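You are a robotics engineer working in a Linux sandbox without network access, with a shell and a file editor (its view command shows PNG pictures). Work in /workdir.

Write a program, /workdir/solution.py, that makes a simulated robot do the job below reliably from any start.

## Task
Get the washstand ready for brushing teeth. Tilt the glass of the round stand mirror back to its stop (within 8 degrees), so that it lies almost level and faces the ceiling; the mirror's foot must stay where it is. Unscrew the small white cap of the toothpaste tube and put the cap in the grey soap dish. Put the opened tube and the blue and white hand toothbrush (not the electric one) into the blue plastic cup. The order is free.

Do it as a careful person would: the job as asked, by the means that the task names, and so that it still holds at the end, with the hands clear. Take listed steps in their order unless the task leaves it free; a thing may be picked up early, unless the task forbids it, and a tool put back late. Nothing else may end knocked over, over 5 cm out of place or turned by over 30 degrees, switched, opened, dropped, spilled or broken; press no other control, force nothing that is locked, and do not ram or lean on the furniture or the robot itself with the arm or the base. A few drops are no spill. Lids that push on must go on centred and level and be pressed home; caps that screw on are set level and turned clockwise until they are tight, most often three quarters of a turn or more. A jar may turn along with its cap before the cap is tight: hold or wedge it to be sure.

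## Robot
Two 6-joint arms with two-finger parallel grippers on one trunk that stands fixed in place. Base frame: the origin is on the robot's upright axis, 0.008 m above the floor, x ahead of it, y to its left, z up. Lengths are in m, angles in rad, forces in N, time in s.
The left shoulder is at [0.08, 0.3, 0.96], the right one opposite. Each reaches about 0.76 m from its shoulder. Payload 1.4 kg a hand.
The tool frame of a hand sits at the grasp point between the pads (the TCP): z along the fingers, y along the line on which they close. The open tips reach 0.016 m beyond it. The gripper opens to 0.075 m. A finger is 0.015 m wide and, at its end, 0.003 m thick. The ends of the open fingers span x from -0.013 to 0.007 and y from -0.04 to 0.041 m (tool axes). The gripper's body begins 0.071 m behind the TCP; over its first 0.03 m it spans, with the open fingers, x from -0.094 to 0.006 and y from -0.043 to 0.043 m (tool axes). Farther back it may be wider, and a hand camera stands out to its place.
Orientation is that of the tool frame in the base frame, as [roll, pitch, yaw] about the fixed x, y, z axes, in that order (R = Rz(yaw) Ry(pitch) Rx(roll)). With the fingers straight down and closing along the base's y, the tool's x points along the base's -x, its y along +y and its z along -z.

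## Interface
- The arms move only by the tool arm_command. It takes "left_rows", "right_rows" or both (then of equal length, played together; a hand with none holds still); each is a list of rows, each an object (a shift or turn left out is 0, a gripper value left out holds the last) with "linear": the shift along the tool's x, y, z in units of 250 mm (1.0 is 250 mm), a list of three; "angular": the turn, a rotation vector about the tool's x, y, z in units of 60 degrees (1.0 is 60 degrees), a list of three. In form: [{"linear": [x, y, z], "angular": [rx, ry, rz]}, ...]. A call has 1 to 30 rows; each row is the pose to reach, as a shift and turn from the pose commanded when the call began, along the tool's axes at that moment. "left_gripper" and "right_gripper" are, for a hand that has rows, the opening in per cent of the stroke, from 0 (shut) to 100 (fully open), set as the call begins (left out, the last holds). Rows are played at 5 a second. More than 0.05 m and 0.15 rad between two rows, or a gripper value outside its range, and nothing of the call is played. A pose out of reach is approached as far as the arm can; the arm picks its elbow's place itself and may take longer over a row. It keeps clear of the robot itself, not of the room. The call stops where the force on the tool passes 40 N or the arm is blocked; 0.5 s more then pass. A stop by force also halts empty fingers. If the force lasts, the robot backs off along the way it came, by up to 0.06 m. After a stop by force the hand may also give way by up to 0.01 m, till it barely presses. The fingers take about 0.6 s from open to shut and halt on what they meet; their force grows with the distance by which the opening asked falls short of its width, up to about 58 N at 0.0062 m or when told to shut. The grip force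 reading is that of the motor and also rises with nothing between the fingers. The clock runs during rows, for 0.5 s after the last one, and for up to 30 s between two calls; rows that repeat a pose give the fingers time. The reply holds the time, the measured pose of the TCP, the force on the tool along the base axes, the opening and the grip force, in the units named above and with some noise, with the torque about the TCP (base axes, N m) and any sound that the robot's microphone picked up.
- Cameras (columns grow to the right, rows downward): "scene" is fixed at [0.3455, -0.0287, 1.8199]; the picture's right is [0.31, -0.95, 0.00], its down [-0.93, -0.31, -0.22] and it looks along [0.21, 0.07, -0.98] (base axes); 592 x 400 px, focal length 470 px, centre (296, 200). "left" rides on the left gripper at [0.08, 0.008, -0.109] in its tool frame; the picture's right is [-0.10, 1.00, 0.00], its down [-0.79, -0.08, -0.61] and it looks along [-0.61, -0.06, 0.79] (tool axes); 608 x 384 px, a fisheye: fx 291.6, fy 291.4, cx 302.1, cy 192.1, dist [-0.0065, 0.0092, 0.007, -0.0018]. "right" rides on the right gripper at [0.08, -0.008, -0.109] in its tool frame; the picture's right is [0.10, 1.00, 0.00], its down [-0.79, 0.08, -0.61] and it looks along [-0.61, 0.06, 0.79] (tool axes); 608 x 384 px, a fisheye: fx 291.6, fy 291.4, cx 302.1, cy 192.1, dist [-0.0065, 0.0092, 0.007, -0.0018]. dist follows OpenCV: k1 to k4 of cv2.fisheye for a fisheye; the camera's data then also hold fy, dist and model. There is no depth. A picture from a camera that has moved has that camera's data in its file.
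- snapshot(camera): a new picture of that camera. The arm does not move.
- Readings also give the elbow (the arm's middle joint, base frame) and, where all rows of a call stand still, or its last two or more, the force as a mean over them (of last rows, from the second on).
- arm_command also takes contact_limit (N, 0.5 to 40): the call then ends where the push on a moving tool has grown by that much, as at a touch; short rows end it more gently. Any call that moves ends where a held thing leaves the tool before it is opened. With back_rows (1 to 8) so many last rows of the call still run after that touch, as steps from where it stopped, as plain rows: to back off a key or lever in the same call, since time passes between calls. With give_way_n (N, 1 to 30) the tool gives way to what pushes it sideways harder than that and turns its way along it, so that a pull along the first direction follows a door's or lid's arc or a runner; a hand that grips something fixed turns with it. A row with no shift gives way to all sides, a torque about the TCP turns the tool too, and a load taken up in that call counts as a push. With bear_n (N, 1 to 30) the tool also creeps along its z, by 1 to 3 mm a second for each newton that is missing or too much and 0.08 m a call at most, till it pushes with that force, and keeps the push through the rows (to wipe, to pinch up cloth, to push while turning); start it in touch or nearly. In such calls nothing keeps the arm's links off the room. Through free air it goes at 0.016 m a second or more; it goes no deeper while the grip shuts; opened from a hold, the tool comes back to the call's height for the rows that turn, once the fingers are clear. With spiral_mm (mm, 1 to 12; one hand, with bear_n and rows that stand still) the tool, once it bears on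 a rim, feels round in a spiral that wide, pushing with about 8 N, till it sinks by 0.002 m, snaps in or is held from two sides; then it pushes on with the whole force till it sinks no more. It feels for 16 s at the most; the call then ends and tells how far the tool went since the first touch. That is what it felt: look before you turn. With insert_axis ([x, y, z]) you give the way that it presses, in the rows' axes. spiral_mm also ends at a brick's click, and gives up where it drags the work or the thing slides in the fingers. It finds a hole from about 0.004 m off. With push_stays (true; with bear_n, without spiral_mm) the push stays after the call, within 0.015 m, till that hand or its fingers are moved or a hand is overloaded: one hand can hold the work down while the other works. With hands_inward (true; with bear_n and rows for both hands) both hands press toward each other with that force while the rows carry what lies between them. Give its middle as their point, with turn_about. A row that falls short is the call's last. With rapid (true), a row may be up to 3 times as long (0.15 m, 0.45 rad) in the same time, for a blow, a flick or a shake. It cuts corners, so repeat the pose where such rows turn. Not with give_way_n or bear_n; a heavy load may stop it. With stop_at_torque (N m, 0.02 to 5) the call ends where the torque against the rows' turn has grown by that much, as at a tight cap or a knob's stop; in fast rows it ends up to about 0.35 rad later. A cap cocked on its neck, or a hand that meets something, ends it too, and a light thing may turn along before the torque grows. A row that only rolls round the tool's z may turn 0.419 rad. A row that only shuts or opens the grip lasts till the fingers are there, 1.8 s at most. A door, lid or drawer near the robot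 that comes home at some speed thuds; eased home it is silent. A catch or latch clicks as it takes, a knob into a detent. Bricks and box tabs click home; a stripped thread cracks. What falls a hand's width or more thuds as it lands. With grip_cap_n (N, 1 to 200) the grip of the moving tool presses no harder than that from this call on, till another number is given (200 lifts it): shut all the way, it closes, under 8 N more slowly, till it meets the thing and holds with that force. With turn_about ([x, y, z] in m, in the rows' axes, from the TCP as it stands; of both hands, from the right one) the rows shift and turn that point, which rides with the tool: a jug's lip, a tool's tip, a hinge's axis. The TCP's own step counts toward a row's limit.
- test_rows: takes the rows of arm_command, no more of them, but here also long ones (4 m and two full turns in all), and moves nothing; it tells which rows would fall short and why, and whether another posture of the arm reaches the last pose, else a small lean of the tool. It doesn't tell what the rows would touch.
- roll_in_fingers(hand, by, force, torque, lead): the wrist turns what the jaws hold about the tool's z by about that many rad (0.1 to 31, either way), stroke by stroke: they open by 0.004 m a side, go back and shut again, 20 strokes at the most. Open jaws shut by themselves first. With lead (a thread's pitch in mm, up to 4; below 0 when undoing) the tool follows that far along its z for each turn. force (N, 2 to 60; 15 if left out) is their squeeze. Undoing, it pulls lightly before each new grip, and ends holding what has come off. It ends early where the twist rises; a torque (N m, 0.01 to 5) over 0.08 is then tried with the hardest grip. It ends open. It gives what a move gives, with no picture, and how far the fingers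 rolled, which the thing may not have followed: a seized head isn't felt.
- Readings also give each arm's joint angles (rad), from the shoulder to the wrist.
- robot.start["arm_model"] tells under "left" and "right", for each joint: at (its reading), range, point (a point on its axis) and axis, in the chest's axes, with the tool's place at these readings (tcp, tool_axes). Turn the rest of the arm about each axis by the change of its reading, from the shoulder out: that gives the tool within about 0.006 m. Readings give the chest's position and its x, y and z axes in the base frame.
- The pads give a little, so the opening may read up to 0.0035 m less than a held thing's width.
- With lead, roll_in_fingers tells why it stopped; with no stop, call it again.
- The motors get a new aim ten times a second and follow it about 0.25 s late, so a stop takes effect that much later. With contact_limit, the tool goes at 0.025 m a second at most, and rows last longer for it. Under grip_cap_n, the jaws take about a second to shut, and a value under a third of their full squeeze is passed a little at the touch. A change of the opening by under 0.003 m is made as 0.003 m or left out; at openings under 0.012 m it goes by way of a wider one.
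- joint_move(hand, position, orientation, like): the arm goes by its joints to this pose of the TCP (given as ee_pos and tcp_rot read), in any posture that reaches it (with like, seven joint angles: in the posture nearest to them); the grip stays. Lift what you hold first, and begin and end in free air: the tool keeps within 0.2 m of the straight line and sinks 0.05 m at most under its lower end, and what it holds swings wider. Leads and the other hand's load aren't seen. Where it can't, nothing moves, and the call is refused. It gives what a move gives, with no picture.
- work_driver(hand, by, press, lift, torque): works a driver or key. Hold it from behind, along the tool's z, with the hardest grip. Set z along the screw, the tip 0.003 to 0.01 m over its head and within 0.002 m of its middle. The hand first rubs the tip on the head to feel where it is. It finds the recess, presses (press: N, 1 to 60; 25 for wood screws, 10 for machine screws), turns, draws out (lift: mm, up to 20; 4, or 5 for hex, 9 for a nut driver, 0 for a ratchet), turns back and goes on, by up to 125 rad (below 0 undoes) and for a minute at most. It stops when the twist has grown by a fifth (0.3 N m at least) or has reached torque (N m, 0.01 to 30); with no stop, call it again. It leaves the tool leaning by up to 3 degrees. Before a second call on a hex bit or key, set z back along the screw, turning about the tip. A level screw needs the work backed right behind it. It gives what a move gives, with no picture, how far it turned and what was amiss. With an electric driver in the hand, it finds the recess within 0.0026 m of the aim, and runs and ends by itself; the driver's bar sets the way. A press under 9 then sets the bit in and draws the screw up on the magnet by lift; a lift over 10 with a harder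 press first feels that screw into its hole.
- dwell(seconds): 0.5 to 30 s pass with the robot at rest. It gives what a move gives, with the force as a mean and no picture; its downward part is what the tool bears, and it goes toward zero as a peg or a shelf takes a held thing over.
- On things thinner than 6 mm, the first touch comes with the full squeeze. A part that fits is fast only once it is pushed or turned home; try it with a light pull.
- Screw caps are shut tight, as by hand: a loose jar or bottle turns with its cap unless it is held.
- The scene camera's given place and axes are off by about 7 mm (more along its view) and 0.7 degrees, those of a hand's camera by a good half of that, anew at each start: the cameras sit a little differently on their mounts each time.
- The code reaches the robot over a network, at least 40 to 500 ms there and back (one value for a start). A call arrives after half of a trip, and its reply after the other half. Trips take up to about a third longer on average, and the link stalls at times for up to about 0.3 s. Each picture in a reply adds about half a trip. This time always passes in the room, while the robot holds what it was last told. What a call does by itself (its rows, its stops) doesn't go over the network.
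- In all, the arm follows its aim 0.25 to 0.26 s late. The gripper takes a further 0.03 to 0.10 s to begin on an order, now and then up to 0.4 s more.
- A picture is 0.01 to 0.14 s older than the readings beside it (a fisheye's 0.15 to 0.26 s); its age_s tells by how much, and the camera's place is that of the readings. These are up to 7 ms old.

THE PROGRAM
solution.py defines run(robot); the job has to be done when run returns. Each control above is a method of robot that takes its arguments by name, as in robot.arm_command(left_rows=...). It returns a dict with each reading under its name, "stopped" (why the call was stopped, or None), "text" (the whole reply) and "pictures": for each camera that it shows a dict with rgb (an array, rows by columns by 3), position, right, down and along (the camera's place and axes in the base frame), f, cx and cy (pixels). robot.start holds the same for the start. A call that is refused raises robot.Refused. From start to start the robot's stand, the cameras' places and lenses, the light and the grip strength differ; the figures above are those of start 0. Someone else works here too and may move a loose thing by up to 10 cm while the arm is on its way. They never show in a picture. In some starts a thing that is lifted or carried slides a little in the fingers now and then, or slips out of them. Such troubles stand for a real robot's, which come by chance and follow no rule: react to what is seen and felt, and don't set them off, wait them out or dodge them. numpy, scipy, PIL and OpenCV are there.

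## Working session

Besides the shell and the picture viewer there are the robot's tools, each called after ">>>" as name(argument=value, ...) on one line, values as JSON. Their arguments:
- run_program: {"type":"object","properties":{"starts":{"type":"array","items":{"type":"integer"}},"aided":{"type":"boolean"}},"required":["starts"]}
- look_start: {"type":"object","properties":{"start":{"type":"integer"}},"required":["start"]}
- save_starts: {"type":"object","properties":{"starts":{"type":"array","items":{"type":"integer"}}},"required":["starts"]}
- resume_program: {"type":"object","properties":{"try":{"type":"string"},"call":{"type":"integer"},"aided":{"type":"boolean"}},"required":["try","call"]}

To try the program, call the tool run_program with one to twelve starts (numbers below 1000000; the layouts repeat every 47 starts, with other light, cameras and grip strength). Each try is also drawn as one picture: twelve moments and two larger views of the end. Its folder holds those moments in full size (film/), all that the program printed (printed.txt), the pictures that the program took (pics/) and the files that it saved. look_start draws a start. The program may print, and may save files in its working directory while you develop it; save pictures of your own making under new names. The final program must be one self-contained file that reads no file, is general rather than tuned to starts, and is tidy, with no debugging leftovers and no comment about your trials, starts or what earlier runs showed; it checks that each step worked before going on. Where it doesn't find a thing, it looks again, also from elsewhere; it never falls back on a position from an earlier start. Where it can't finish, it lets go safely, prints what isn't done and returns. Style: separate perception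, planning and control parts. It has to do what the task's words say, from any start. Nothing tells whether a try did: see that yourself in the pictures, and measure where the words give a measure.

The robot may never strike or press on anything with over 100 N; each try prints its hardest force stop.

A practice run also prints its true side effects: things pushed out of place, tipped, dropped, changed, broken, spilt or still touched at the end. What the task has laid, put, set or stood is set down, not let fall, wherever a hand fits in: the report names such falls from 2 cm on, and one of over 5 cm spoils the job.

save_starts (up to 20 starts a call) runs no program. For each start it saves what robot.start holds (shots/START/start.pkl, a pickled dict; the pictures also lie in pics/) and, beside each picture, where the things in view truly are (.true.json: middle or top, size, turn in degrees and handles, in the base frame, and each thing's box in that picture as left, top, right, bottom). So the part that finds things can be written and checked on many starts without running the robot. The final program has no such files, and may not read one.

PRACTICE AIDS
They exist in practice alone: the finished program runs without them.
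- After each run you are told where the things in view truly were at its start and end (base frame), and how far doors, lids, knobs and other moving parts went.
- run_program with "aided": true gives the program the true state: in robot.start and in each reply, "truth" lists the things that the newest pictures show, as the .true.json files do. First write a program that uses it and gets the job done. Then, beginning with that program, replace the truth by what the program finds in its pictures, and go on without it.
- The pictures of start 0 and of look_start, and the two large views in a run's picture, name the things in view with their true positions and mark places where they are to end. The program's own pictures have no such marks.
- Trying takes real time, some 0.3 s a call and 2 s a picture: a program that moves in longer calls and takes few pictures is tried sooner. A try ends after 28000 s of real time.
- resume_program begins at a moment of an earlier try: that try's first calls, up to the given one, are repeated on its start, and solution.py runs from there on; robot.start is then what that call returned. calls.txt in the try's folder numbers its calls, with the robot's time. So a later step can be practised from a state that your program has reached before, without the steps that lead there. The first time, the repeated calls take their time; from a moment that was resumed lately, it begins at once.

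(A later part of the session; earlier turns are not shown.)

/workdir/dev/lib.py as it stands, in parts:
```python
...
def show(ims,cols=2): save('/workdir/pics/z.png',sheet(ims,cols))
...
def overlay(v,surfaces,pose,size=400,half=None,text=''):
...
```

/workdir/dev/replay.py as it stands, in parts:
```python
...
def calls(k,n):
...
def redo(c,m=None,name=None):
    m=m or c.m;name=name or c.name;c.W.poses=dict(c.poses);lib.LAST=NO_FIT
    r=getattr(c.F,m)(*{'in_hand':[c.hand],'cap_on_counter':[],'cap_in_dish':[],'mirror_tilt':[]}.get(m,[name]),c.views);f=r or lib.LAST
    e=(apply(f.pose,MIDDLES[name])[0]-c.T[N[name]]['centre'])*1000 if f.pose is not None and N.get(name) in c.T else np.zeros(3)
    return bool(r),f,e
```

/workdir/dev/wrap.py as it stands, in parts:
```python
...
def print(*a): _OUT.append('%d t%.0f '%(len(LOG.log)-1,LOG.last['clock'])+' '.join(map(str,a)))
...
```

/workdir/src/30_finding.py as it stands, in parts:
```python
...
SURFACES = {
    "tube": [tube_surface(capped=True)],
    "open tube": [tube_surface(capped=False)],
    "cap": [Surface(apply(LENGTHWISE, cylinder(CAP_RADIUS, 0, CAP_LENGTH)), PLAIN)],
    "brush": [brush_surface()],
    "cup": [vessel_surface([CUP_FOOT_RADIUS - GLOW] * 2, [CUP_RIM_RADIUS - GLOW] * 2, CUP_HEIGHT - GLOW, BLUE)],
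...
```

```bash
cd /workdir && cat dev/wrap.py && cat dev/evalfind.py && cat dev/replay.py && cat dev/lib.py && tail -30 runs/014_start38/out.txt | cut -c1-200
```

```text
import pickle as _pk, traceback as _tb, time as _time
np.set_printoptions(precision=4,suppress=True,linewidth=170)
class _Log:
    def __init__(s,r): s.r=r;s.start=r.start;s.Refused=r.Refused;s.log=[('start',{},r.start)];s.last=dict(r.start);s.T={t['name']:t for t in r.start.get('truth',[])}
    def __getattr__(s,n):
        def f(**kw):
            try: r=getattr(s.r,n)(**kw)
            except s.Refused as e: print('REFUSED',n,e);raise
            s.log.append((n,kw,dict(r,pictures={}) if n!='snapshot' else r));s.last.update(r);s.T.update({t['name']:t for t in r.get('truth',[])})
            for l in r['text'].split('\n'):
                if l.startswith(('heard','stopped')) or 'reach' in l: print('  TEXT',n,l[:150])
            return r
        return f
_run=run
_look=Driver.look
def _look2(s,c):
    v=_look(s,c);s.robot.log[-1][1].update(pose=v.pose,postures=v.postures,tools={h:a.tool for h,a in s.arms.items()},errors=s.calibration.errors.copy(),loads={h:(a.load,a.hold,a.width) for h,a in s.arms.items()});v.index=len(s.robot.log)-1;return v
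Driver.look=_look2
import builtins as _b, copy as _copy
_OUT=[];_CALLS=[]
def print(*a): _OUT.append('%d t%.0f '%(len(LOG.log)-1,LOG.last['clock'])+' '.join(map(str,a)))
_N={'tube':'toothpaste tube','cap':'toothpaste tube cap','brush':'spare toothbrush','cup':'plastic cup','dish':'soap dish','mirror':'stand mirror'}
_bf=best_fit
def best_fit(f):
    global _F
    _F=_bf(f);return _F
def _spy(m):
    o=getattr(Finder,m)
    def f(s,*a):
        name={'cap_in_dish':'cap','cap_on_counter':'cap','mirror_tilt':'glass'}.get(m) or (s.arms[a[0]].load if m=='in_hand' else a[0]);W=s.washstand;A=s.arms[a[0]] if m=='in_hand' else None
        _CALLS.append((m,name,[v.index for v in a[-1]],dict(W.poses),dict(W.fallen),W.capped,dict(LOG.T),(a[0] if A else None,{h:(A.load,A.tool,A.hold,A.width) for h,A in s.arms.items()})))
        r=o(s,*a);e=''
        if name=='glass': e='%.1f true %s'%(W.mirror_tilt/DEG,LOG.T.get('tilting mirror glass',{}).get('now'))
        elif _F.pose is not None:
            c=apply(_F.pose,MIDDLES[name])[0];e=str(c.round(3))+(' err %s'%((c-LOG.T[_N[name]]['centre'])*1000).round(0) if _N[name] in LOG.T else '')
            e+=' off %s'%((place(_F.as_seen)-place(_F.pose))*1000).round(0)
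            if m=='in_hand': e+=' slid %.1f'%(1000*displacement(name,_CALLS[-1][-1][1][a[0]][2],A.hold))
        print(' ',m,name,'ok' if r else 'NO','%.2f/%.2f'%(_F.quality,_F.overall),e);return r
    setattr(Finder,m,f)
for _m in ('on_counter','in_hand','in_cup','cap_in_dish','cap_on_counter','mirror_tilt'):_spy(_m)
def _spy2(m):
    o=getattr(Job,m)
    def f(s,*a):
        h=a[0] if a else 'right';r=None
        try: r=o(s,*a);return r
        finally: A=s.arms[h];l=LOG.last;print(' ',m,h,r if r is not None else '',(difference(A.tool,A.goal)*1000)[:3].round(1),'F',l[h+'_contact_force'],'w',l[h+'_gripper_width'],l[h+'_grasp_force'])
    setattr(Job,m,f)
for _m in ('enter','grip','cap_comes_off'):_spy2(_m)
def run(robot):
    global LOG
    LOG=_Log(robot)
    try:_run(LOG)
    except Exception: print(_tb.format_exc()[-1500:])
    finally:
        open('out.txt','w').write('\n'.join(_OUT)+'\n');_b.print(sum('Setback' in l for l in _OUT),'setbacks;',_OUT[-1][-300:]);_pk.dump(LOG.log,open('log.pkl','wb'));_pk.dump(_CALLS,open('finds.pkl','wb'))
from replay import *
import collections as C, multiprocessing as mp
def one(kn):
    R=[]
    for c in calls(*kn):
        if ONLY and c.m+c.name not in ONLY and c.m not in ONLY and not (c.m in('in_cup','mirror_tilt') and 'neg' in ONLY): continue
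        ok,f,e=redo(c);e=e-([0,0,-3] if c.name=='brush' else 0);R.append(((c.m,c.name),kn,c.i,ok,f.quality,f.overall,np.linalg.norm(e)))
        if c.m=='in_cup' and ok and (not ONLY or 'neg' in ONLY):
            c.poses.pop(c.name,None);c.W.fallen[c.name]=c.true
            ok,f,e=redo(c,'on_counter');R.append((('NEG',c.name),kn,c.i,ok,f.quality,f.overall,np.linalg.norm(e)))
        if c.m=='mirror_tilt' and (not ONLY or 'neg' in ONLY):
            for m,nm in(('cap_in_dish','cap'),('cap_on_counter','cap'),('in_cup','tube'),('in_cup','brush')):
                ok,f,e=redo(c,m,nm);R.append((('NEG'+m,nm),kn,c.i,ok,f.quality,f.overall,np.linalg.norm(e)))
        if c.name=='dish' and c.F.arms['right'].load=='cap' and not ONLY:
            ok,f,e=redo(c,'cap_in_dish','cap');R.append((('NEGheld','cap'),kn,c.i,ok,f.quality,f.overall,np.linalg.norm(e)))
    return R
ONLY=[a for a in sys.argv[1:] if not a[0].isdigit()]
cv2.setNumThreads(0)
with mp.Pool(2,maxtasksperchild=1) as p: R=sum(p.map(one,runs([a for a in sys.argv[1:] if a[0].isdigit()]),1),[])
for key in sorted({r[0] for r in R}):
    X=[r for r in R if r[0]==key];neg=key[0].startswith('NEG');A=np.array([r[4:] for r in X if neg or (r[3] and r[6]<12)] or [[0,0,0]])
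    print(*key,len(X),'q',np.percentile(A[:,0],[0,10,50,100]).round(2),'o',np.percentile(A[:,1],[0,50,100]).round(2),'' if neg else 'e %s'%np.percentile(A[:,2],[50,90,100]).round(1),
      *['\n      %s %d %s %.2f/%.2f e%.0f'%r[1:] for r in X if (r[3] if neg else not r[3] or r[6]>12)][:5])
from lib import *
import sys,types
N={'tube':'toothpaste tube','cap':'toothpaste tube cap','brush':'spare toothbrush','cup':'plastic cup','dish':'soap dish','mirror':'stand mirror'}
def runs(spec):
    out=[]
    for s in spec:
        k,_,n=s.partition(':')
        out+=[(int(k),int(d.split('start')[1])) for d in sorted(glob.glob(f'/workdir/runs/{int(k):03d}_start{n or "*"}')) if os.path.exists(d+'/finds.pkl')]
    return out
def calls(k,n):
    V=views_of(k,n);sc=V[min(V)];W=map_counter(sc,sc.cal.counter)
    for m,name,idx,poses,fallen,capped,T,th in pickle.load(open(f'/workdir/runs/{k:03d}_start{n}/finds.pkl','rb')):
        W.poses,W.fallen,W.capped=dict(poses),dict(fallen),capped
        kw=V[idx[-1]].kw
        if m=='loose_cap': m='cap_in_dish' if W.over_dish(np.array(T[N['cap']]['centre'])) else 'cap_on_counter'
        if k>8: hand,A=th
        else:
            A={h:(l,kw['tools'][h],H,w) for h,(l,H,w) in kw['loads'].items()};hand=next((h for h in A if A[h][0]==name),None)
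        arms={h:types.SimpleNamespace(load=l,tool=t,hold=H,width=w,hand=h) for h,(l,t,H,w) in A.items()}
        yield types.SimpleNamespace(m=m,name=name,views=[V[i] for i in idx],W=W,F=Finder(W,arms,sc),T=T,i=idx[-1],poses=poses,k=k,n=n,hand=hand,
             true=np.array(T[N[name]]['centre']) if N.get(name) in T else None)
import lib
_bf=lib.best_fit
def _spy(f):
    lib.LAST=_bf(f);return lib.LAST
lib.best_fit=_spy
def redo(c,m=None,name=None):
    m=m or c.m;name=name or c.name;c.W.poses=dict(c.poses);lib.LAST=NO_FIT
    r=getattr(c.F,m)(*{'in_hand':[c.hand],'cap_on_counter':[],'cap_in_dish':[],'mirror_tilt':[]}.get(m,[name]),c.views);f=r or lib.LAST
    e=(apply(f.pose,MIDDLES[name])[0]-c.T[N[name]]['centre'])*1000 if f.pose is not None and N.get(name) in c.T else np.zeros(3)
    return bool(r),f,e
import glob as _g
from common import *
for _f in sorted(_g.glob('/workdir/src/[0-8]*.py')): exec(compile(open(_f).read(),_f,'exec'))
def states2(k,n):
    log=pickle.load(open(f'/workdir/runs/{k:03d}_start{n}/log.pkl','rb'));S=[];cur={}
    for nm,kw,r in log:
        cur=dict(cur);cur.update(r);cur['call']=nm;cur['kw']=kw;S.append(cur)
    return S
def readpose(s,h): return make_pose(Rotation.from_euler('xyz',s[h+'_tcp_rot']).as_matrix(),s[h+'_ee_pos'])
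def newcal(s):
    return Calibration(View('scene',s['pictures']['scene']).read_pose,{h:inverse(readpose(s,h))@View(h,s['pictures'][h]).read_pose for h in HANDS})
def crop(v,p,half=60,zoom=3,im=None):
    c=v.project(np.array(p,float));im=v.rgb if im is None else im
    return cv2.resize(cv2.getRectSubPix(im,(2*half,2*half),tuple(map(float,c.round()-0.5))),None,fx=zoom,fy=zoom,interpolation=cv2.INTER_CUBIC)
def show(ims,cols=2): save('/workdir/pics/z.png',sheet(ims,cols))
def euler_pose(t):
    "axis of a tube from its truth: yaw of its x axis and tilt of its z"
    return t['yaw'],t['tilt']
def tube_truth(T,zhint=EZ):
    c,k=np.array(T['toothpaste tube']['centre']),np.array(T['toothpaste tube cap']['centre']);x=unit(k-c);y=unit(np.cross(zhint,x))
    return make_pose(np.c_[x,y,np.cross(x,y)],c-0.079*x)
def truth_at(k,n):
    "truth accumulated up to the next scene picture, for every view"
    S=states2(k,n);T=dict(truth(n)) if n<60 else {};acc={}
    for i,s in enumerate(S):
        if s['call']=='snapshot':
            T=dict(T);T.update({t['name']:t for t in s.get('truth',[])});acc[i]=T
            j=i-1
            while S[j]['call']=='snapshot': acc[j]=T;j-=1
    return acc
def tube_true(T,hint):
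    t=T['toothpaste tube'];c,k=np.array(t['centre']),np.array(T['toothpaste tube cap']['centre']);x=unit(k-c)
    if abs(np.linalg.norm(k-c)-0.08)>0.006:
        x=axis(hint,0);x=heading(bearing(x))*np.sin(t['tilt']*DEG)+EZ*np.cos(t['tilt']*DEG)
    y=unit(np.cross(x,heading((t['yaw']+90)*DEG)))
    if abs(x@heading((t['yaw']+90)*DEG))>0.97: y=unit(np.cross(axis(hint,2),x))
    y*=np.sign(y@axis(hint,1))
    return make_pose(np.c_[x,y,np.cross(x,y)],c-0.079*x)
def held(v,name):
    for h,(l,hold,w) in v.kw['loads'].items():
        if l==name: return v.kw['tools'][h]@hold
def views_of(k,n):
    S=states2(k,n);s=S[0];cal=Calibration({h:readpose(s,h) for h in HANDS},{c:View(c,p) for c,p in s['pictures'].items()})
    cal.errors=[s for s in S if s['call']=='snapshot'][-1]['kw']['errors'];V={}
    for i,s in enumerate(S):
        if s['call']=='snapshot':
            c=s['kw']['camera'];v=View(c,s['pictures'][c]);v.s=s;v.kw=s['kw'];v.T={t['name']:t for t in s.get('truth',[])};V[i]=v;v.cal=cal;v.index=i
            v.postures=v.kw.get('postures') or {h:(arm_angles(h,readpose(s,h))[0],s[h+'_gripper_width']) for h in HANDS}
            cal.locate(v)
    return V
def overlay(v,surfaces,pose,size=400,half=None,text=''):
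    P,D,C,_=visible_outline(surfaces,pose,v,lambda e,p:True)
    if not len(P): return np.zeros((size,size,3),np.uint8)
    px=v.project(P);c=((px.min(0)+px.max(0))/2).round()-0.5;half=half or int(np.ptp(px,axis=0).max()*0.6+6);z=size/(2*half)
    im=cv2.resize(cv2.getRectSubPix(v.rgb,(2*half,2*half),tuple(map(float,c))),(size,size),interpolation=cv2.INTER_CUBIC)
    d=unit(v.project(P+1e-3*D)-px)
    for p,q,k in zip((px-c)*z+size/2-0.5,d,C):
        col=[(0,255,255),(255,255,0),(255,0,255),(0,255,0)][k]
        cv2.line(im,tuple(np.rint(p).astype(int).tolist()),tuple(np.rint(p+4*q).astype(int).tolist()),col,1)
    return lab(im,text)
def yawpose(t,z): return shift([*t['centre'][:2],z])@turn(EZ,(t['yaw']+180)*DEG)
def counter_truth(T):
    z=T['plastic cup']['centre'][2]-0.05;b=T['spare toothbrush']
    P={k:yawpose(T[n],z) for k,n in(('cup','plastic cup'),('dish','soap dish'),('mirror','stand mirror'))}
    P['tube']=P['capped tube']=tube_truth(T);P['brush']=shift(np.array(b['centre'])-[0,0,0.004])@turn(EZ,b['yaw']*DEG)@shift([-0.095,0,0])
    P['glass']=P['mirror']@shift(MIRROR_PIVOT*EZ)@turn(EY,T['tilting mirror glass']['now']*DEG)
    return P
276 t693   enter left  [0.9 0.1 0.1] F [0.7, -0.5, -1.5] w 0.035 0.1
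279 t693   on_counter brush NO 0.27/0.39 [ 0.603 -0.053  0.796] err [ 11. -18.   5.] off [ 0.  0. -0.]
279 t693   on_counter cup ok 0.64/0.64 [ 0.667 -0.291  0.833] err [0. 0. 0.] off [-1. -0.  1.]
279 t693   in_cup brush NO 0.17/0.17 [ 0.683 -0.269  0.877] err [  91. -234.   86.] off [ 0. -0. -0.]
279 t693 Setback: the brush was not seen at its place
288 t730   on_counter brush ok 0.59/0.56 [ 0.592 -0.038  0.789] err [ 0. -3. -2.] off [1. 2. 1.]
296 t762 ay_be_dish(fit.pose, views))
                                  ^^^^
  File "solution.py", line 1040, in <genexpr>
    fits = (fit for fit in map(fitted, starts) if fit.match > 0)
                           ~~~^^^^^^^^^^^^^^^^
  File "solution.py", line 1038, in fitted
    return self._fit(name, views, start, apply(start, MIDDLES[name])[0], freedom)
           ~~~~~~~~~^^^^^^^^^^^^^^^^^^^^^^^^^^^^^^^^^^^^^^^^^^^^^^^^^^^^^^^^^^^^^
  File "solution.py", line 1000, in _fit
    return fit_outline(surfaces, nearest_views(views, pivot), pose, pivot, freedom, counts or self._unscreened(name))
  File "solution.py", line 873, in fit_outline
    outlines = {view: visible_outline(surfaces, nudge(amounts @ motions[view.camera], pivot) @ pose, view, counts)
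                      ~~~~~~~~~~~~~~~^^^^^^^^^^^^^^^^^^^^^^^^^^^^^^^^^^^^^^^^^^^^^^^^^^^^^^^^^^^^^^^^^^^^^^^^^^^^^
  File "solution.py", line 817, in visible_outline
    seen = view.sees(outline.points) & counts(place(view.pose), outline.points)
           ~~~~~~~~~^^^^^^^^^^^^^^^^
  File "solution.py", line 405, in sees
    return distance < sample(self._free_depth, self.project(points), cv2.INTER_NEAREST)
                      ~~~~~~^^^^^^^^^^^^^^^^^^^^^^^^^^^^^^^^^^^^^^^^^^^^^^^^^^^^^^^^^^^
  File "solution.py", line 365, in sample
    flat = np.ascontiguousarray(pixels.reshape(-1, pixels.shape[-2], 2))
                                ~~~~~~~~~~~~~~^^^^^^^^^^^^^^^^^^^^^^^^^
ValueError: cannot reshape array of size 0 into shape (0,2)
```

```bash
cd /workdir && cat src/20_calibration.py src/60_control.py
```

```text
# ======================================================================================
# Perception: cameras, and what the counter's veins tell about their true places
# ======================================================================================

def blur(image, sigma):
    return cv2.GaussianBlur(image, (0, 0), sigma)


def sample(image, pixels, mode=cv2.INTER_LINEAR):
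    """The image's values at pixel positions (..., 2); 0 outside."""
    pixels = np.asarray(pixels, np.float32)
    flat = np.ascontiguousarray(pixels.reshape(-1, pixels.shape[-2], 2))
    return cv2.remap(image, flat, None, mode).reshape(pixels.shape[:-1] + image.shape[2:])


class View:
    """One picture, with its lens, its camera's pose and the arms' postures (joint angles and opening)."""

    def __init__(self, camera, picture):
        self.camera, self.postures, self.arm_balls = camera, {}, np.zeros((0, 4))
        self.rgb = np.asarray(picture["rgb"], np.uint8)
        axes = np.c_[picture["right"], picture["down"], picture["along"]]
        self.read_pose = make_pose(Rotation.from_matrix(axes).as_matrix(), picture["position"])
        self.pose = self.read_pose
        self.focal = np.array([picture["f"], picture.get("fy", picture["f"])], float)
        self.centre = np.array([picture["cx"], picture["cy"]], float)
        self.fisheye = np.asarray(picture["dist"], float) if picture.get("model") == "fisheye" else None

    def _stretch(self, angle):
        return np.polyval(np.r_[self.fisheye[::-1], 1], angle**2)

    def project(self, points):
        local = (np.asarray(points) - place(self.pose)) @ self.pose[:3, :3]
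        if self.fisheye is None:
            return local[..., :2] / np.maximum(local[..., 2:], 1e-3) * self.focal + self.centre
        radius = np.hypot(local[..., :1], local[..., 1:2]) + 1e-12
        angle = np.arctan2(radius, local[..., 2:])
        return local[..., :2] * (angle * self._stretch(angle) / radius) * self.focal + self.centre

    def local_rays(self, pixels):
        flat = (np.asarray(pixels, float) - self.centre) / self.focal
        if self.fisheye is None:
            return unit(np.concatenate([flat, np.ones_like(flat[..., :1])], -1))
        angle = radius = np.linalg.norm(flat, axis=-1, keepdims=True)
        for _ in range(6):
            angle = radius / self._stretch(angle)
        return np.concatenate([unit(flat) * np.sin(angle), np.cos(angle)], -1)

    def sees(self, points):
        """Which points are in the picture and not behind an arm."""
        distance = np.linalg.norm(points - place(self.pose), axis=-1)
        return distance < sample(self._free_depth, self.project(points), cv2.INTER_NEAREST)

    def _free_depth(self):
        """How far the sight of each pixel goes before it meets an arm or the rim of the lens."""
        far = 10.0
        depth = np.full(self.rgb.shape[:2], far if self.fisheye is None else 0, np.float32)
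        cv2.circle(depth, np.rint(self.centre).astype(int).tolist(), depth.shape[1] // 2, far, -1)
        local = apply(inverse(self.pose), self.arm_balls[:, :3])
        distances, pixels = np.linalg.norm(local, axis=1), np.rint(self.project(self.arm_balls[:, :3])).astype(int)
        for i in np.argsort(-distances):
            radius = self.arm_balls[i, 3] + 0.001
            if local[i, 2] > radius:
                cv2.circle(depth, pixels[i].tolist(), round(self.focal[0] * radius / distances[i]), distances[i] - radius, -1)
        return cv2.erode(depth, np.ones((5, 5)), borderValue=0)

    def tint(self):
        """The logarithm of each pixel's colour, relative to that of the counter."""
        colour = blur(self.rgb.astype(np.float32), 0.6)
        grey = colour.mean(-1)
        low, high = np.percentile(grey, [70, 90])
        return np.log(0.94 * colour / (np.median(colour[(grey >= low) & (grey <= high)], 0) + 1) + 0.06)


def hit_level(camera_pose, local_rays, height):
    """Where rays meet a level plane, and how x and y there follow a small motion of the camera."""
    rays = local_rays @ camera_pose[:3, :3].T
    reach = rays * (height - camera_pose[2, 3]) / rays[:, 2:]
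    slide = np.concatenate([np.broadcast_to(np.eye(2), (len(rays), 2, 2)), -(rays[:, :2] / rays[:, 2:])[..., None]], -1)
    return place(camera_pose) + reach, np.concatenate([slide, -slide @ skew(reach)], -1)


def bare_stone(view):
    """Mask of the pixels that are bright and without colour, like the bare counter."""
    colour = blur(view.rgb.astype(np.float32), 1.0)
    grey = colour.mean(-1)
    bright = np.percentile(grey, 80)
    colour /= np.median(colour[grey >= 0.9 * bright], 0) + 1e-3
    saturation = np.ptp(colour, axis=-1) / (colour.mean(-1) + 0.02)
    mask = (grey > 0.6 * bright) & (saturation < 0.13) & (view.rgb.min(-1) < 250)
    size = 3 if view.fisheye is None else 7
    return cv2.erode(mask.astype(np.uint8), np.ones((size, size)), borderValue=0)


class VeinMatcher:
    """Finds points of the counter that a hand's picture and the scene picture both show."""

    COARSE = dict(fine=1.5, wide=6.0, half=14, stride=12)
    FINE = dict(fine=0.8, wide=4.0, half=10, stride=9)

    def __init__(self, scene, view, height):
        self.scene, self.view, self.height = scene, view, height
        self.points = map_points(height)
        self.layers = {v: (blur(np.log1p(v.rgb.mean(-1, dtype=np.float32)), sigma), bare_stone(v))
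                       for v, sigma in ((scene, 0.3), (view, 1.0))}

    def _veins(self, view, fine, wide):
        shade, mask = self.layers[view]
        pixels = view.project(self.points)
        mask = sample(mask, pixels, cv2.INTER_NEAREST).astype(np.float32)
        mask *= np.linalg.norm(self.points - place(view.pose), axis=-1) < 3.2 * (view.pose[2, 3] - self.height)
        shade = sample(shade, pixels) * mask
        band = blur(shade, fine) / (blur(mask, fine) + 1e-4) - blur(shade, wide) / (blur(mask, wide) + 1e-4)
        return np.tanh(band * mask / 0.025), mask

    def _correlate(self, search, fine, wide, half, stride):
        """Patch centres, and each patch's likeness to the scene picture at shifts up to `search` cells."""
        known, known_mask = self._veins(self.scene, fine, wide)
        seen, seen_mask = self._veins(self.view, fine, wide)
        cover = cv2.blur(known_mask * seen_mask, (2 * half + 1,) * 2)
        rim = half + search
        cells = [(i, j) for i in range(rim, seen.shape[0] - rim, stride)
                 for j in range(rim, seen.shape[1] - rim, stride) if cover[i, j] > 0.55]
        if len(cells) < 25:
            raise StepFailed("too little of the counter is in view")
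        likeness = [cv2.matchTemplate(known[i - rim:i + rim + 1, j - rim:j + rim + 1],
                                      seen[i - half:i + half + 1, j - half:j + half + 1], cv2.TM_CCORR_NORMED)
                    for i, j in cells]
        return self.points[tuple(np.transpose(cells))], np.array(likeness)

    def _local_rays(self, view, points):
        return unit(apply(inverse(view.pose), points))

    def _follow(self, centres):
        return hit_level(self.view.pose, self._local_rays(self.view, centres), self.height)[1] / MAP_STEP

    def _search_pose(self, search, spread):
        """Moves the hand's camera to where all patches together agree best with the scene picture."""
        centres, likeness = self._correlate(search, **self.COARSE)
        votes, follow = np.maximum(likeness, 0)**2, self._follow(centres).reshape(-1, 6)
        rng = np.random.default_rng(0)
        best, cover = np.zeros(6), spread
        for count in (6000, 1000, 1000, 1000, 1000):
            trials = np.vstack([best, rng.multivariate_normal(best, cover, count)])
            cells = np.rint(trials @ follow.T).astype(int).reshape(len(trials), -1, 2)
            inside = (np.abs(cells) <= search).all(-1)
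            cells = np.clip(cells + search, 0, 2 * search)
            score = (votes[np.arange(len(centres)), cells[..., 0], cells[..., 1]] * inside).sum(1)
            leaders = trials[np.argsort(-score)[:25]]
            best, cover = leaders[0], np.cov(leaders.T) + 4e-4 * spread
        self.view.pose = nudge(best, place(self.view.pose)) @ self.view.pose

    def _peaks(self, search):
        """Centres of well-matched patches, their shifts (cells) and weights that say how sharp those are."""
        centres, likeness = self._correlate(search, **self.FINE)
        inner = likeness[:, 1:-1, 1:-1].reshape(len(centres), -1)
        rows, columns = np.add(np.unravel_index(inner.argmax(1), (2 * search - 1,) * 2), 1)

        def at(i, j):
            return likeness[np.arange(len(centres)), rows + i, columns + j]

        slope = np.stack([at(1, 0) - at(-1, 0), at(0, 1) - at(0, -1)], -1) / 2
        mixed = (at(1, 1) + at(-1, -1) - at(1, -1) - at(-1, 1)) / 4
        curve = np.stack([at(1, 0) + at(-1, 0) - 2 * at(0, 0), mixed, mixed, at(0, 1) + at(0, -1) - 2 * at(0, 0)], -1)
        sharp, ways = np.linalg.eigh(-curve.reshape(-1, 2, 2))
        sharp = np.maximum(sharp, 0.01)
        rest = np.clip(np.einsum("kij,ki->kj", ways, slope) / sharp, -1, 1)
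        shifts = np.stack([rows, columns], -1) - search + np.einsum("kij,kj->ki", ways, rest)
        weights = np.sqrt(12 * sharp / (1.05 - at(0, 0))[:, None])[..., None] * ways.transpose(0, 2, 1)
        good = at(0, 0) > 0.45
        return centres[good], shifts[good], weights[good], len(centres)

    def pairs(self, spread):
        """Rays of both cameras to the same points, with weights; spread is the covariance of the pose."""
        self._search_pose(26, spread)
        self._search_pose(8, spread / 9)
        for search in (4, 3):
            centres, shifts, weights, tried = self._peaks(search)
            hand_rays = self._local_rays(self.view, centres)
            design, wanted = weights @ self._follow(centres), np.einsum("kij,kj->ki", weights, shifts)
            motion = np.zeros(6)
            for tolerance in (16, 16, 8, 4, 4, 4):
                trust = 1 / (1 + ((wanted - design @ motion)**2).sum(1) / tolerance)
                motion = np.linalg.solve(np.einsum("k,kij,kil->jl", trust, design, design) + inverse(spread),
                                         np.einsum("k,kij,ki->j", trust, design, wanted))
            self.view.pose = nudge(motion, place(self.view.pose)) @ self.view.pose
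        good = trust > 0.4
        if good.sum() < max(30, 0.25 * tried):
            raise StepFailed("the counter's veins do not match")
        scene_rays = self._local_rays(self.scene, centres + MAP_STEP * np.c_[shifts, np.zeros(len(shifts))])
        return hand_rays[good], scene_rays[good], (weights * np.sqrt(trust / 6)[:, None, None] / MAP_STEP)[good]


def find_fingertips(views, expected):
    """Pixels of the two open fingertips: they stay dark while the counter passes behind them."""
    grey = np.sort([v.rgb.mean(-1, dtype=np.float32) for v in views], axis=0)[(2 * len(views)) // 3]
    tips = []
    for near in expected:
        zoom, half = 4, 26
        patch = cv2.getRectSubPix(grey, (2 * half + 1,) * 2, tuple(map(float, near)))
        patch = cv2.resize(patch, None, fx=zoom, fy=zoom, interpolation=cv2.INTER_CUBIC)
        dark = (patch < (np.median(patch) + patch.min()) / 2).astype(np.uint8)
        count, labels, stats, _ = cv2.connectedComponentsWithStats(dark)
        if count < 2:
            return None
        rows, columns = np.nonzero(labels == 1 + stats[1:, cv2.CC_STAT_AREA].argmax())
        if rows.min() == 0 or rows.max() < len(patch) - 1:
            return None
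        tip = np.array([columns[rows < rows.min() + 3 * zoom].mean(), rows.min()])
        tips.append(near - half + (tip + 0.5) / zoom - 0.5)
    return np.array(tips)


class Calibration:
    """The true places of arms, cameras and counter, which the readings give only roughly.

    The unknowns are the scene camera's misplacement, the counter's height and, for each arm,
    the misplacement of its root, the offsets of its joints and the misplacement of its camera.
    """

    SCENE, HEIGHT = slice(0, 6), 6
    ARM = {"left": slice(7, 25), "right": slice(25, 43)}
    ARM_DOUBT = np.r_[[0.02] * 3, 0.006, 0.014, 0.006, [0.01] * 3, 0.07, 0.05, 0.07, [0.003] * 3, [0.006] * 3]
    DOUBT = np.r_[0.007, 0.007, 0.012, [0.01] * 3, 0.02, ARM_DOUBT, ARM_DOUBT]
    POSE_NOISE = np.r_[[0.0005] * 3, [0.0015] * 3]
    START_DOUBT = 0.002
    USUAL_COUNTER_HEIGHT = 0.78
    OPEN_TIPS = np.array([[0.005, -0.0397, 0.016], [0.005, 0.0397, 0.016]])

    def __init__(self, start_tools, start_views):
        self.start_tools, self.scene = start_tools, start_views["scene"]
        self.read_mounts = {hand: inverse(start_tools[hand]) @ start_views[hand].read_pose for hand in HANDS}
        self.errors = np.zeros(len(self.DOUBT))
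        self.covariance = np.diag(self.DOUBT**2)
        self.matches, self.tip_rays = [], {}

    @property
    def counter(self):
        return self.USUAL_COUNTER_HEIGHT + self.errors[self.HEIGHT]

    def _arm(self, hand):
        root, offsets, mount = self.errors[self.ARM[hand]].reshape(3, 6)
        return nudge(root, ARM_ROOT[hand]), offsets, mount

    def mount(self, hand):
        return self.read_mounts[hand] @ nudge(self._arm(hand)[2])

    def tool(self, hand, q):
        """Where the tool truly is when the joints read q."""
        root, offsets, _ = self._arm(hand)
        return root @ arm_chain(hand, q + offsets + arm_sag(q))[0]

    def angles(self, hand, tool):
        """Like arm_angles, but the readings at which the tool truly has this pose."""
        root, offsets, _ = self._arm(hand)
        q, slack = arm_angles(hand, inverse(root) @ tool)
        return q - offsets - arm_sag(q - offsets), slack

    def camera(self, view):
        if view.camera == "scene":
            return nudge(self.errors[self.SCENE], place(view.read_pose)) @ view.read_pose
        return self.tool(view.camera, view.postures[view.camera][0]) @ self.mount(view.camera)

    def locate(self, view):
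        """Tells the view where its camera and the arms truly were."""
        view.pose = self.camera(view)
        view.arm_balls = np.vstack([arm_balls(hand, self.tool(hand, q), width) for hand, (q, width) in view.postures.items()])

    def _slopes(self, change, part):
        """Derivatives of change(), which is 0 at the present errors, by the errors in `part`."""
        columns = {}
        for i in range(part.start, part.stop):
            self.errors[i] += 1e-5
            columns[i] = change() / 1e-5
            self.errors[i] -= 1e-5
        blank = 0 * columns[part.start]
        return np.stack([columns.get(i, blank) for i in range(len(self.errors))], -1)

    def _camera_slopes(self, view):
        pose = self.camera(view)
        part = self.SCENE if view.camera == "scene" else self.ARM[view.camera]
        slopes = self._slopes(lambda: difference(self.camera(view), pose), part)
        slopes[2, self.HEIGHT] = -1
        return pose, slopes

    def add_view(self, scene, view):
        """Learns from one picture of the counter by a hand's camera; False if it is of no use."""
        scene.pose = self.camera(scene)
        view.pose, slopes = self._camera_slopes(view)
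        loose = 0.004 if self.matches else 0.012
        spread = slopes @ self.covariance @ slopes.T + np.diag(np.r_[[loose] * 3, [0.01] * 3]**2)
        try:
            self.matches.append((view, *VeinMatcher(scene, view, self.counter).pairs(spread)))
        except StepFailed:
            return False
        self._solve(2)
        return True

    def add_fingertips(self, views):
        """Ties a hand's camera to its fingers, from pictures taken with the hand fully open."""
        hand, view = views[0].camera, views[0]
        expected = view.project(apply(view.pose @ inverse(self.mount(hand)), self.OPEN_TIPS))
        tips = find_fingertips(views, expected)
        if tips is not None and np.abs(np.diff(tips - expected, axis=0)).max() < 7:
            self.tip_rays[hand] = view.local_rays(tips)
            self._solve(2)

    def view_count(self, hand):
        return sum(match[0].camera == hand for match in self.matches)

    def _anchor_miss(self, hand):
        """How far the TCP at the start is from its reading, and the fingertips from where they are seen."""
        start = self.start_tools[hand]
        miss = (place(self.tool(hand, arm_angles(hand, start)[0])) - place(start)) / self.START_DOUBT
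        if hand not in self.tip_rays:
            return miss
        tip_rays = unit(apply(inverse(self.mount(hand)), self.OPEN_TIPS))
        return np.r_[miss, (tip_rays - self.tip_rays[hand]).ravel() / 0.003]

    def _solve(self, rounds):
        for _ in range(rounds):
            normal, pull = np.diag(self.DOUBT**-2), -self.errors / self.DOUBT**2
            scene_pose, scene_slopes = self._camera_slopes(self.scene)
            for view, hand_rays, scene_rays, weights in self.matches:
                pose, slopes = self._camera_slopes(view)
                by_hand, follow = hit_level(pose, hand_rays, self.counter)
                by_scene, scene_follow = hit_level(scene_pose, scene_rays, self.counter)
                miss = np.einsum("kij,kj->ki", weights, (by_hand - by_scene)[:, :2]).ravel()
                own = (weights @ follow).reshape(-1, 6)
                design = own @ slopes - (weights @ scene_follow).reshape(-1, 6) @ scene_slopes
                # Misses count relative to the scene camera's height, so that shrinking all gains nothing.
                design -= np.outer(miss, scene_slopes[2]) / (scene_pose[2, 3] - self.counter)
                # Each picture's pose also has a small error of its own, which is eliminated here.
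                excused = own @ np.linalg.solve(own.T @ own + np.diag(self.POSE_NOISE**-2), own.T @ design)
                normal += (design - excused).T @ design
                pull -= (design - excused).T @ miss
            for hand in HANDS:
                miss = self._anchor_miss(hand)
                design = self._slopes(lambda: self._anchor_miss(hand) - miss, self.ARM[hand])
                normal += design.T @ design
                pull -= design.T @ miss
            self.covariance = inverse(normal)
            self.errors += self.covariance @ pull


# ======================================================================================
# Control: makes the soft arms go where the plans say
# ======================================================================================

def read_tool(reply, hand):
    return make_pose(Rotation.from_euler("xyz", reply[f"{hand}_tcp_rot"]).as_matrix(), reply[f"{hand}_ee_pos"])


class Arm:
    """The state of one arm. Each joint trails its command, on the side that it last came from.

    load names what the hand holds and hold is its pose in the tool's frame. While the hand is
    in a tight spot, way_out is the pose to which it can go back in a straight line.
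    """

    FRICTION_LAG = np.array([0.005, 0.011, 0.0065, 0.0055, 0.0065, 0.005])
    GEAR_PLAY = np.array([0.0023, 0.0008, 0.0003, 0.0003, 0.0007, 0.0007])

    def __init__(self, hand, calibration, reply):
        self.hand, self.calibration = hand, calibration
        self.update(reply)
        self.commanded = self.read_pose
        self.sense, self.lag, self.trim = np.zeros(6), self.FRICTION_LAG, np.zeros(6)
        self.goal_q = self.q
        self.load = self.hold = self.way_out = None

    def update(self, reply):
        self.read_pose = read_tool(reply, self.hand)
        self.width, self.read_angles = reply[f"{self.hand}_gripper_width"], reply[f"{self.hand}_joint angles"]

    def angles_at(self, read_pose):
        return arm_angles(self.hand, read_pose)[0] - self.sense * self.GEAR_PLAY

    @property
    def q(self):
        return self.angles_at(self.read_pose)

    @property
    def tool(self):
        return self.calibration.tool(self.hand, self.q)

    @property
    def goal(self):
        return self.calibration.tool(self.hand, self.goal_q)

    def command_for(self, q):
        """The pose to command next so that the joints come to rest at q."""
        self.sense = np.clip(self.sense + (q - self.goal_q) / 0.001, -1, 1)
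        kept = np.exp(-np.abs(q - self.goal_q).max() / 0.3)
        self.lag, self.trim = self.FRICTION_LAG + kept * (self.lag - self.FRICTION_LAG), kept * self.trim
        self.goal_q = q
        return arm_chain(self.hand, q + self.sense * self.lag + self.trim)[0]

    def corrected_command(self):
        """The pose to command next so that the joints make up for what they missed."""
        miss = self.goal_q - self.q
        miss[np.abs(miss) < 0.0015] = 0
        self.trim = np.clip(self.trim + miss / 2, -0.025, 0.025)
        self.lag = np.clip(self.lag + self.sense * miss / 2, 0, 0.025)
        self.sense = np.where(miss == 0, self.sense, np.sign(miss))
        return self.command_for(self.goal_q)

    def row(self, pose):
        step = inverse(self.commanded) @ pose
        return {"linear": (place(step) / 0.25).tolist(),
                "angular": (Rotation.from_matrix(step[:3, :3]).as_rotvec() / (60 * DEG)).tolist()}


def paced(path, speed):
    """Poses along a finely sampled path, one for each row, with a gentle start and end."""
    steps = np.array([difference(b, a) for a, b in zip(path, path[1:])]).reshape(-1, 2, 3)
    limits = [0.2 * speed, min(0.11, 1.2 * speed)]
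    progress = np.r_[0, np.cumsum((np.linalg.norm(steps, axis=-1) / limits).max(1))]
    count = int(progress[-1]) + 3
    pace = np.minimum(1, np.minimum(np.arange(count) + 1, count - np.arange(count)) / 3)
    while pace.sum() < progress[-1]:
        pace = np.insert(pace, len(pace) // 2, 1)
    picks = np.searchsorted(progress, np.cumsum(pace) / pace.sum() * progress[-1])
    return path[np.r_[np.minimum(picks[:-1], len(path) - 1), -1]]


class Driver:
    """Moves the arms and the fingers and takes the pictures."""

    FAST, CARRY, SLOW, CREEP = 0.18, 0.1, 0.035, 0.02
    ROWS_PER_CALL = 30

    def __init__(self, robot):
        self.robot = robot
        views = {camera: View(camera, picture) for camera, picture in robot.start["pictures"].items()}
        self.calibration = Calibration({hand: read_tool(robot.start, hand) for hand in HANDS}, views)
        self.arms = {hand: Arm(hand, self.calibration, robot.start) for hand in HANDS}

    def _call(self, control, **arguments):
        try:
            reply = getattr(self.robot, control)(**arguments)
        except self.robot.Refused as refusal:
            raise StepFailed(f"{control} was refused: {refusal}") from refusal
        for hand, arm in self.arms.items():
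            if f"{hand}_ee_pos" in reply:
                arm.update(reply)
        return reply

    def look(self, camera):
        view = View(camera, self._call("snapshot", camera=camera)["pictures"][camera])
        view.postures = {hand: (arm.q, arm.width) for hand, arm in self.arms.items()}
        self.calibration.locate(view)
        return view

    def wait(self, seconds):
        self._call("dwell", seconds=seconds)

    def _relax(self, hand):
        """Commands the pose that the arm has, after a call that left the commanded one unknown."""
        arm = self.arms[hand]
        arm.goal_q, arm.commanded, arm.trim = arm.q, arm.read_pose, np.zeros(6)
        with contextlib.suppress(StepFailed):
            self._call("joint_move", hand=hand, position=place(arm.commanded).tolist(), like=list(arm.read_angles),
                       orientation=Rotation.from_matrix(arm.commanded[:3, :3]).as_euler("xyz").tolist())

    def _play(self, commands, **options):
        length = max(map(len, commands.values()))
        commands = {hand: poses + poses[-1:] * (length - len(poses)) for hand, poses in commands.items()}
        for first in range(0, length, self.ROWS_PER_CALL):
            part = {hand: poses[first:first + self.ROWS_PER_CALL] for hand, poses in commands.items()}
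            rows = {f"{hand}_rows": [self.arms[hand].row(pose) for pose in poses] for hand, poses in part.items()}
            try:
                reply = self._call("arm_command", **rows, **options)
                if reply["stopped"] or "out of reach" in reply["text"]:
                    raise StepFailed(f"a move ended early: {reply['stopped'] or 'out of reach'}")
            except StepFailed:
                for hand in part:
                    self._relax(hand)
                raise
            for hand, poses in part.items():
                self.arms[hand].commanded = poses[-1]

    def follow(self, paths, speed):
        """Takes each hand along its finely sampled path of true tool poses."""
        commands = {}
        for hand, path in paths.items():
            angles, _ = self.calibration.angles(hand, paced(path, speed))
            commands[hand] = [self.arms[hand].command_for(q) for q in angles]
        self._play(commands)

    def straight(self, hand, goal, speed=SLOW):
        self.follow({hand: straight_path(self.arms[hand].goal, goal)}, speed)

    def settle(self, hand, tolerance=0.001):
        """Corrects the command until the TCP is at its goal."""
        arm = self.arms[hand]
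        for _ in range(5):
            miss = difference(arm.goal, arm.tool)
            if np.linalg.norm(miss[:3]) < tolerance and np.linalg.norm(miss[3:]) < 1.5 * DEG:
                return
            self._play({hand: [arm.corrected_command()] * 2})

    def open(self, hand, width=STROKE):
        self._play({hand: [self.arms[hand].commanded] * 3}, **{f"{hand}_gripper": min(100.0, 100 * width / STROKE)})

    def grip(self, hand, force):
        """Shuts the fingers with that force and gives the width of what they hold."""
        arm = self.arms[hand]
        self._play({hand: [arm.commanded] * 7}, grip_cap_n=force, **{f"{hand}_gripper": 0})
        for _ in range(6):
            before = arm.width
            self.wait(0.6)
            if abs(arm.width - before) < 0.00025:
                break
        return arm.width
```

```bash
cd /workdir && sed -n '/^246/,/^324/p' runs/014_start35/out.txt | cut -c1-170; echo; sed -n '/^372/,/^500/p' runs/014_start39/out.txt | cut -c1-170 | head -50; echo; sed -n '/^130/,/^180/p' runs/014_start37/out.txt | cut -c1-170 | head -30
```

```text
246 t622 DROP right [ 0.607  -0.0141  0.8874]
250 t632 Setback: dropped
259 t663   on_counter brush ok 0.67/0.63 [ 0.652 -0.022  0.786] err [ 1.  0. -5.] off [0. 2. 0.]
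268 t699   on_counter brush ok 0.53/0.44 [ 0.652 -0.022  0.787] err [ 1. -0. -4.] off [ 0. -0. -0.]
272 t712   enter left  [-0.8  1.   0.6] F [-6.7, 4.7, 2.0] w 0.0352 0.0
275 t712   on_counter brush NO 0.25/0.30 [ 0.596 -0.004  0.789] err [-55.  18.  -2.] off [-1. -1. -2.]
275 t712   on_counter cup ok 0.60/0.60 [ 0.67  -0.235  0.832] err [ 1. -0.  0.] off [-1. -0.  1.]
275 t712   in_cup brush NO 0.31/0.31 [ 0.654 -0.212  0.875] err [   3. -190.   84.] off [ 0. -0. -0.]
275 t712 Setback: the brush was not seen at its place
284 t751   on_counter brush ok 0.65/0.61 [ 0.652 -0.022  0.786] err [ 1.  0. -5.] off [1. 1. 0.]
292 t785   on_counter brush ok 0.53/0.43 [ 0.652 -0.022  0.787] err [ 1. -0. -4.] off [ 0.  0. -0.]
296 t798   enter left  [0.4 0.2 0.3] F [0.4, -0.1, 2.6] w 0.0352 0.1
299 t798   on_counter brush NO 0.26/0.36 [ 0.653 -0.022  0.788] err [ 2.  0. -3.] off [-0. -1. -2.]
299 t798   on_counter cup ok 0.61/0.61 [ 0.67  -0.235  0.832] err [ 1. -0.  0.] off [-1. -0.  1.]
299 t798   in_cup brush NO 0.33/0.33 [ 0.674 -0.261  0.876] err [  23. -239.   85.] off [-1. -1. -0.]
299 t798 Setback: the brush was not seen at its place
308 t837   on_counter brush ok 0.65/0.61 [ 0.652 -0.022  0.786] err [ 1.  0. -5.] off [1. 1. 0.]
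316 t871   on_counter brush ok 0.53/0.44 [ 0.652 -0.022  0.787] err [ 1. -0. -4.] off [ 0. -0. -1.]
321 t886   enter left  [ 0.3 -1.   0.6] F [-6.0, 2.7, 0.4] w 0.0352 0.0
324 t886   on_counter brush NO 0.24/0.37 [ 0.654 -0.023  0.789] err [ 3. -1. -2.] off [-0.  1. -2.]

372 t912 Setback: dropped
381 t942   on_counter brush ok 0.65/0.63 [ 0.64  -0.027  0.808] err [ 0.  2. -4.] off [ 1. -0.  1.]
390 t980   on_counter brush ok 0.60/0.56 [ 0.635 -0.025  0.812] err [-5.  4.  0.] off [-2.  2.  1.]
402 t1001   enter right  [ 0.1 -1.4  1.9] F [6.3, 2.4, -0.9] w 0.035 0.3
405 t1001   on_counter brush ok 0.30/0.48 [ 0.646 -0.006  0.809] err [ 7. 23. -3.] off [-0. -0.  0.]
408 t1012   grip right  [4.5 3.4 5. ] F [2.9, 1.4, 3.4] w 0.0106 24.7
412 t1015   in_hand brush ok 0.55/0.58 [ 0.628 -0.028  0.853] err [-3.  2. -1.] off [ 1. -0.  2.] slid 4.4
421 t1043   enter right  [ 1.2  0.5 -0.5] F [-2.4, -1.9, 0.8] w 0.0106 24.1
424 t1054 Setback: the brush had to be laid anew
430 t1070   on_counter brush ok 0.49/0.53 [ 0.567 -0.161  0.785] err [-3. -3. -2.] off [1. 2. 2.]
438 t1101   on_counter brush ok 0.42/0.49 [ 0.568 -0.158  0.785] err [-2. -0. -2.] off [ 1.  1. -2.]
447 t1116   enter left  [-0.5 -1.6  2.4] F [-2.2, 3.1, 5.1] w 0.0352 0.3
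450 t1116   on_counter brush NO 0.30/0.49 [ 0.568 -0.158  0.785] err [-2. -0. -2.] off [1. 0. 0.]
450 t1116 Setback: the brush was not seen at its place
459 t1150   on_counter brush ok 0.49/0.53 [ 0.567 -0.16   0.785] err [-3. -2. -2.] off [1. 2. 2.]
467 t1180   on_counter brush NO 0.41/0.48 [ 0.568 -0.158  0.785] err [-2. -0. -2.] off [ 0.  0. -2.]
467 t1180 Setback: the brush was not seen at its place
475 t1210   on_counter brush ok 0.49/0.53 [ 0.567 -0.161  0.785] err [-3. -3. -2.] off [2. 2. 2.]
483 t1239   on_counter brush ok 0.42/0.48 [ 0.567 -0.158  0.785] err [-3. -0. -2.] off [ 1.  0. -2.]
494 t1256   enter left  [ 1.3 -1.3  2.5] F [0.8, -1.8, 4.5] w 0.0351 0.0
497 t1256   on_counter brush NO 0.29/0.48 [ 0.568 -0.158  0.785] err [-2. -0. -2.] off [ 0. -0.  1.]
497 t1256 Setback: the brush was not seen at its place
506 t1289   on_counter brush ok 0.49/0.53 [ 0.567 -0.161  0.785] err [-3. -3. -2.] off [1. 2. 2.]
514 t1317   on_counter brush NO 0.42/0.48 [ 0.567 -0.158  0.785] err [-3. -0. -2.] off [ 0.  0. -2.]
514 t1317 Setback: the brush was not seen at its place
522 t1347   on_counter brush ok 0.49/0.53 [ 0.567 -0.161  0.785] err [-3. -3. -2.] off [2. 2. 2.]
530 t1375   on_counter brush ok 0.42/0.49 [ 0.567 -0.158  0.785] err [-3.  0. -2.] off [ 1.  1. -2.]
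540 t1392   enter left  [ 0.7 -1.4  2.8] F [0.3, 0.4, 3.8] w 0.0351 0.1
543 t1392   on_counter brush NO 0.33/0.40 [ 0.558 -0.088  0.785] err [-12.  70.  -2.] off [ 1. -0.  2.]
543 t1392 Setback: the brush was not seen at its place
552 t1423   on_counter brush ok 0.49/0.52 [ 0.567 -0.161  0.785] err [-3. -3. -2.] off [1. 2. 1.]
560 t1451   on_counter brush ok 0.42/0.49 [ 0.567 -0.158  0.785] err [-3.  0. -2.] off [ 1.  0. -2.]
573 t1471   enter left  [ 0.9 -0.9  3.4] F [-4.9, 3.9, 2.3] w 0.0351 0.0
576 t1471   on_counter brush NO 0.28/0.47 [ 0.569 -0.158  0.785] err [-1. -0. -2.] off [ 0. -0.  1.]
576 t1471 Setback: the brush was not seen at its place
585 t1504   on_counter brush ok 0.49/0.53 [ 0.567 -0.16   0.785] err [-3. -2. -2.] off [1. 2. 2.]
593 t1534   on_counter brush NO 0.41/0.48 [ 0.567 -0.158  0.785] err [-3. -0. -2.] off [ 0.  0. -2.]
593 t1534 Setback: the brush was not seen at its place
601 t1564   on_counter brush ok 0.49/0.52 [ 0.567 -0.161  0.785] err [-3. -3. -2.] off [1. 2. 2.]
609 t1593   on_counter brush ok 0.42/0.49 [ 0.568 -0.158  0.785] err [-2. -0. -2.] off [ 1.  0. -2.]
618 t1608   enter left  [ 0.3 -0.7  2.5] F [3.4, -0.7, 6.9] w 0.0352 0.9
621 t1608   on_counter brush NO 0.29/0.47 [ 0.569 -0.158  0.785] err [-1.  0. -2.] off [1. 0. 1.]
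621 t1608 Setback: the brush was not seen at its place
630 t1641   on_counter brush ok 0.50/0.53 [ 0.567 -0.161  0.785] err [-3. -3. -2.] off [1. 2. 2.]
638 t1670   on_counter brush ok 0.42/0.48 [ 0.567 -0.158  0.785] err [-3. -0. -2.] off [ 0.  0. -1.]
651 t1690   enter left  [ 1.1 -1.4  2.5] F [3.6, -2.3, 5.1] w 0.0351 0.4
654 t1690   on_counter brush NO 0.29/0.48 [ 0.569 -0.158  0.785] err [-1. -0. -2.] off [ 1. -0.  1.]
654 t1690 Setback: the brush was not seen at its place
663 t1724   on_counter brush ok 0.50/0.53 [ 0.567 -0.161  0.785] err [-3. -3. -2.] off [2. 1. 2.]
671 t1752   on_counter brush ok 0.42/0.49 [ 0.567 -0.158  0.785] err [-3.  0. -2.] off [ 1.  1. -2.]
```

```bash
cd /workdir/dev && cat > t1.py <<'E'
from replay import *
ims=[]
for k,n,idx in((14,35,(268,299)),(14,39,(438,450))):
    for c in calls(k,n):
        if c.i in idx and c.m=='on_counter' and c.name=='brush':
            ok,f,e=redo(c);print(n,c.i,ok,f.quality,f.overall,e,c.T['spare toothbrush'])
            ims+=[overlay(v,SURFACES['brush'],f.pose,size=330,text=f'{n} {c.i} {v.camera}') for v in c.views]
show(ims,3)
E
OMP_NUM_THREADS=1 python3 t1.py
```

```text
35 268 True 0.5332406060818383 0.43561308372827523 [ 0.9484 -0.313  -3.6404] {'name': 'spare toothbrush', 'centre': [0.651, -0.022, 0.791], 'size': [0.19, 0.015, 0.017], 'yaw': -16.0, 'tilt': 11, 'foot_top_z': [0.781, 0.801], 'handles': [[0.614, -0.011, 0.787]]}
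35 299 False 0.25693019257376204 0.3567910113700308 [ 1.9375  0.1615 -2.5599] {'name': 'spare toothbrush', 'centre': [0.651, -0.022, 0.791], 'size': [0.19, 0.015, 0.017], 'yaw': -16.0, 'tilt': 11, 'foot_top_z': [0.781, 0.801], 'handles': [[0.614, -0.011, 0.787]]}
39 438 True 0.419748361235609 0.4878098396000689 [-2.4244 -0.311  -2.0525] {'name': 'spare toothbrush', 'centre': [0.57, -0.158, 0.787], 'size': [0.19, 0.015, 0.017], 'yaw': -71.0, 'tilt': 84, 'foot_top_z': [0.778, 0.796], 'handles': [[0.554, -0.124, 0.787]]}
39 450 False 0.2964517094380839 0.48817092806815093 [-2.1923 -0.0287 -2.071 ] {'name': 'spare toothbrush', 'centre': [0.57, -0.158, 0.787], 'size': [0.19, 0.015, 0.017], 'yaw': -71.0, 'tilt': 84, 'foot_top_z': [0.778, 0.796], 'handles': [[0.554, -0.124, 0.787]]}
```

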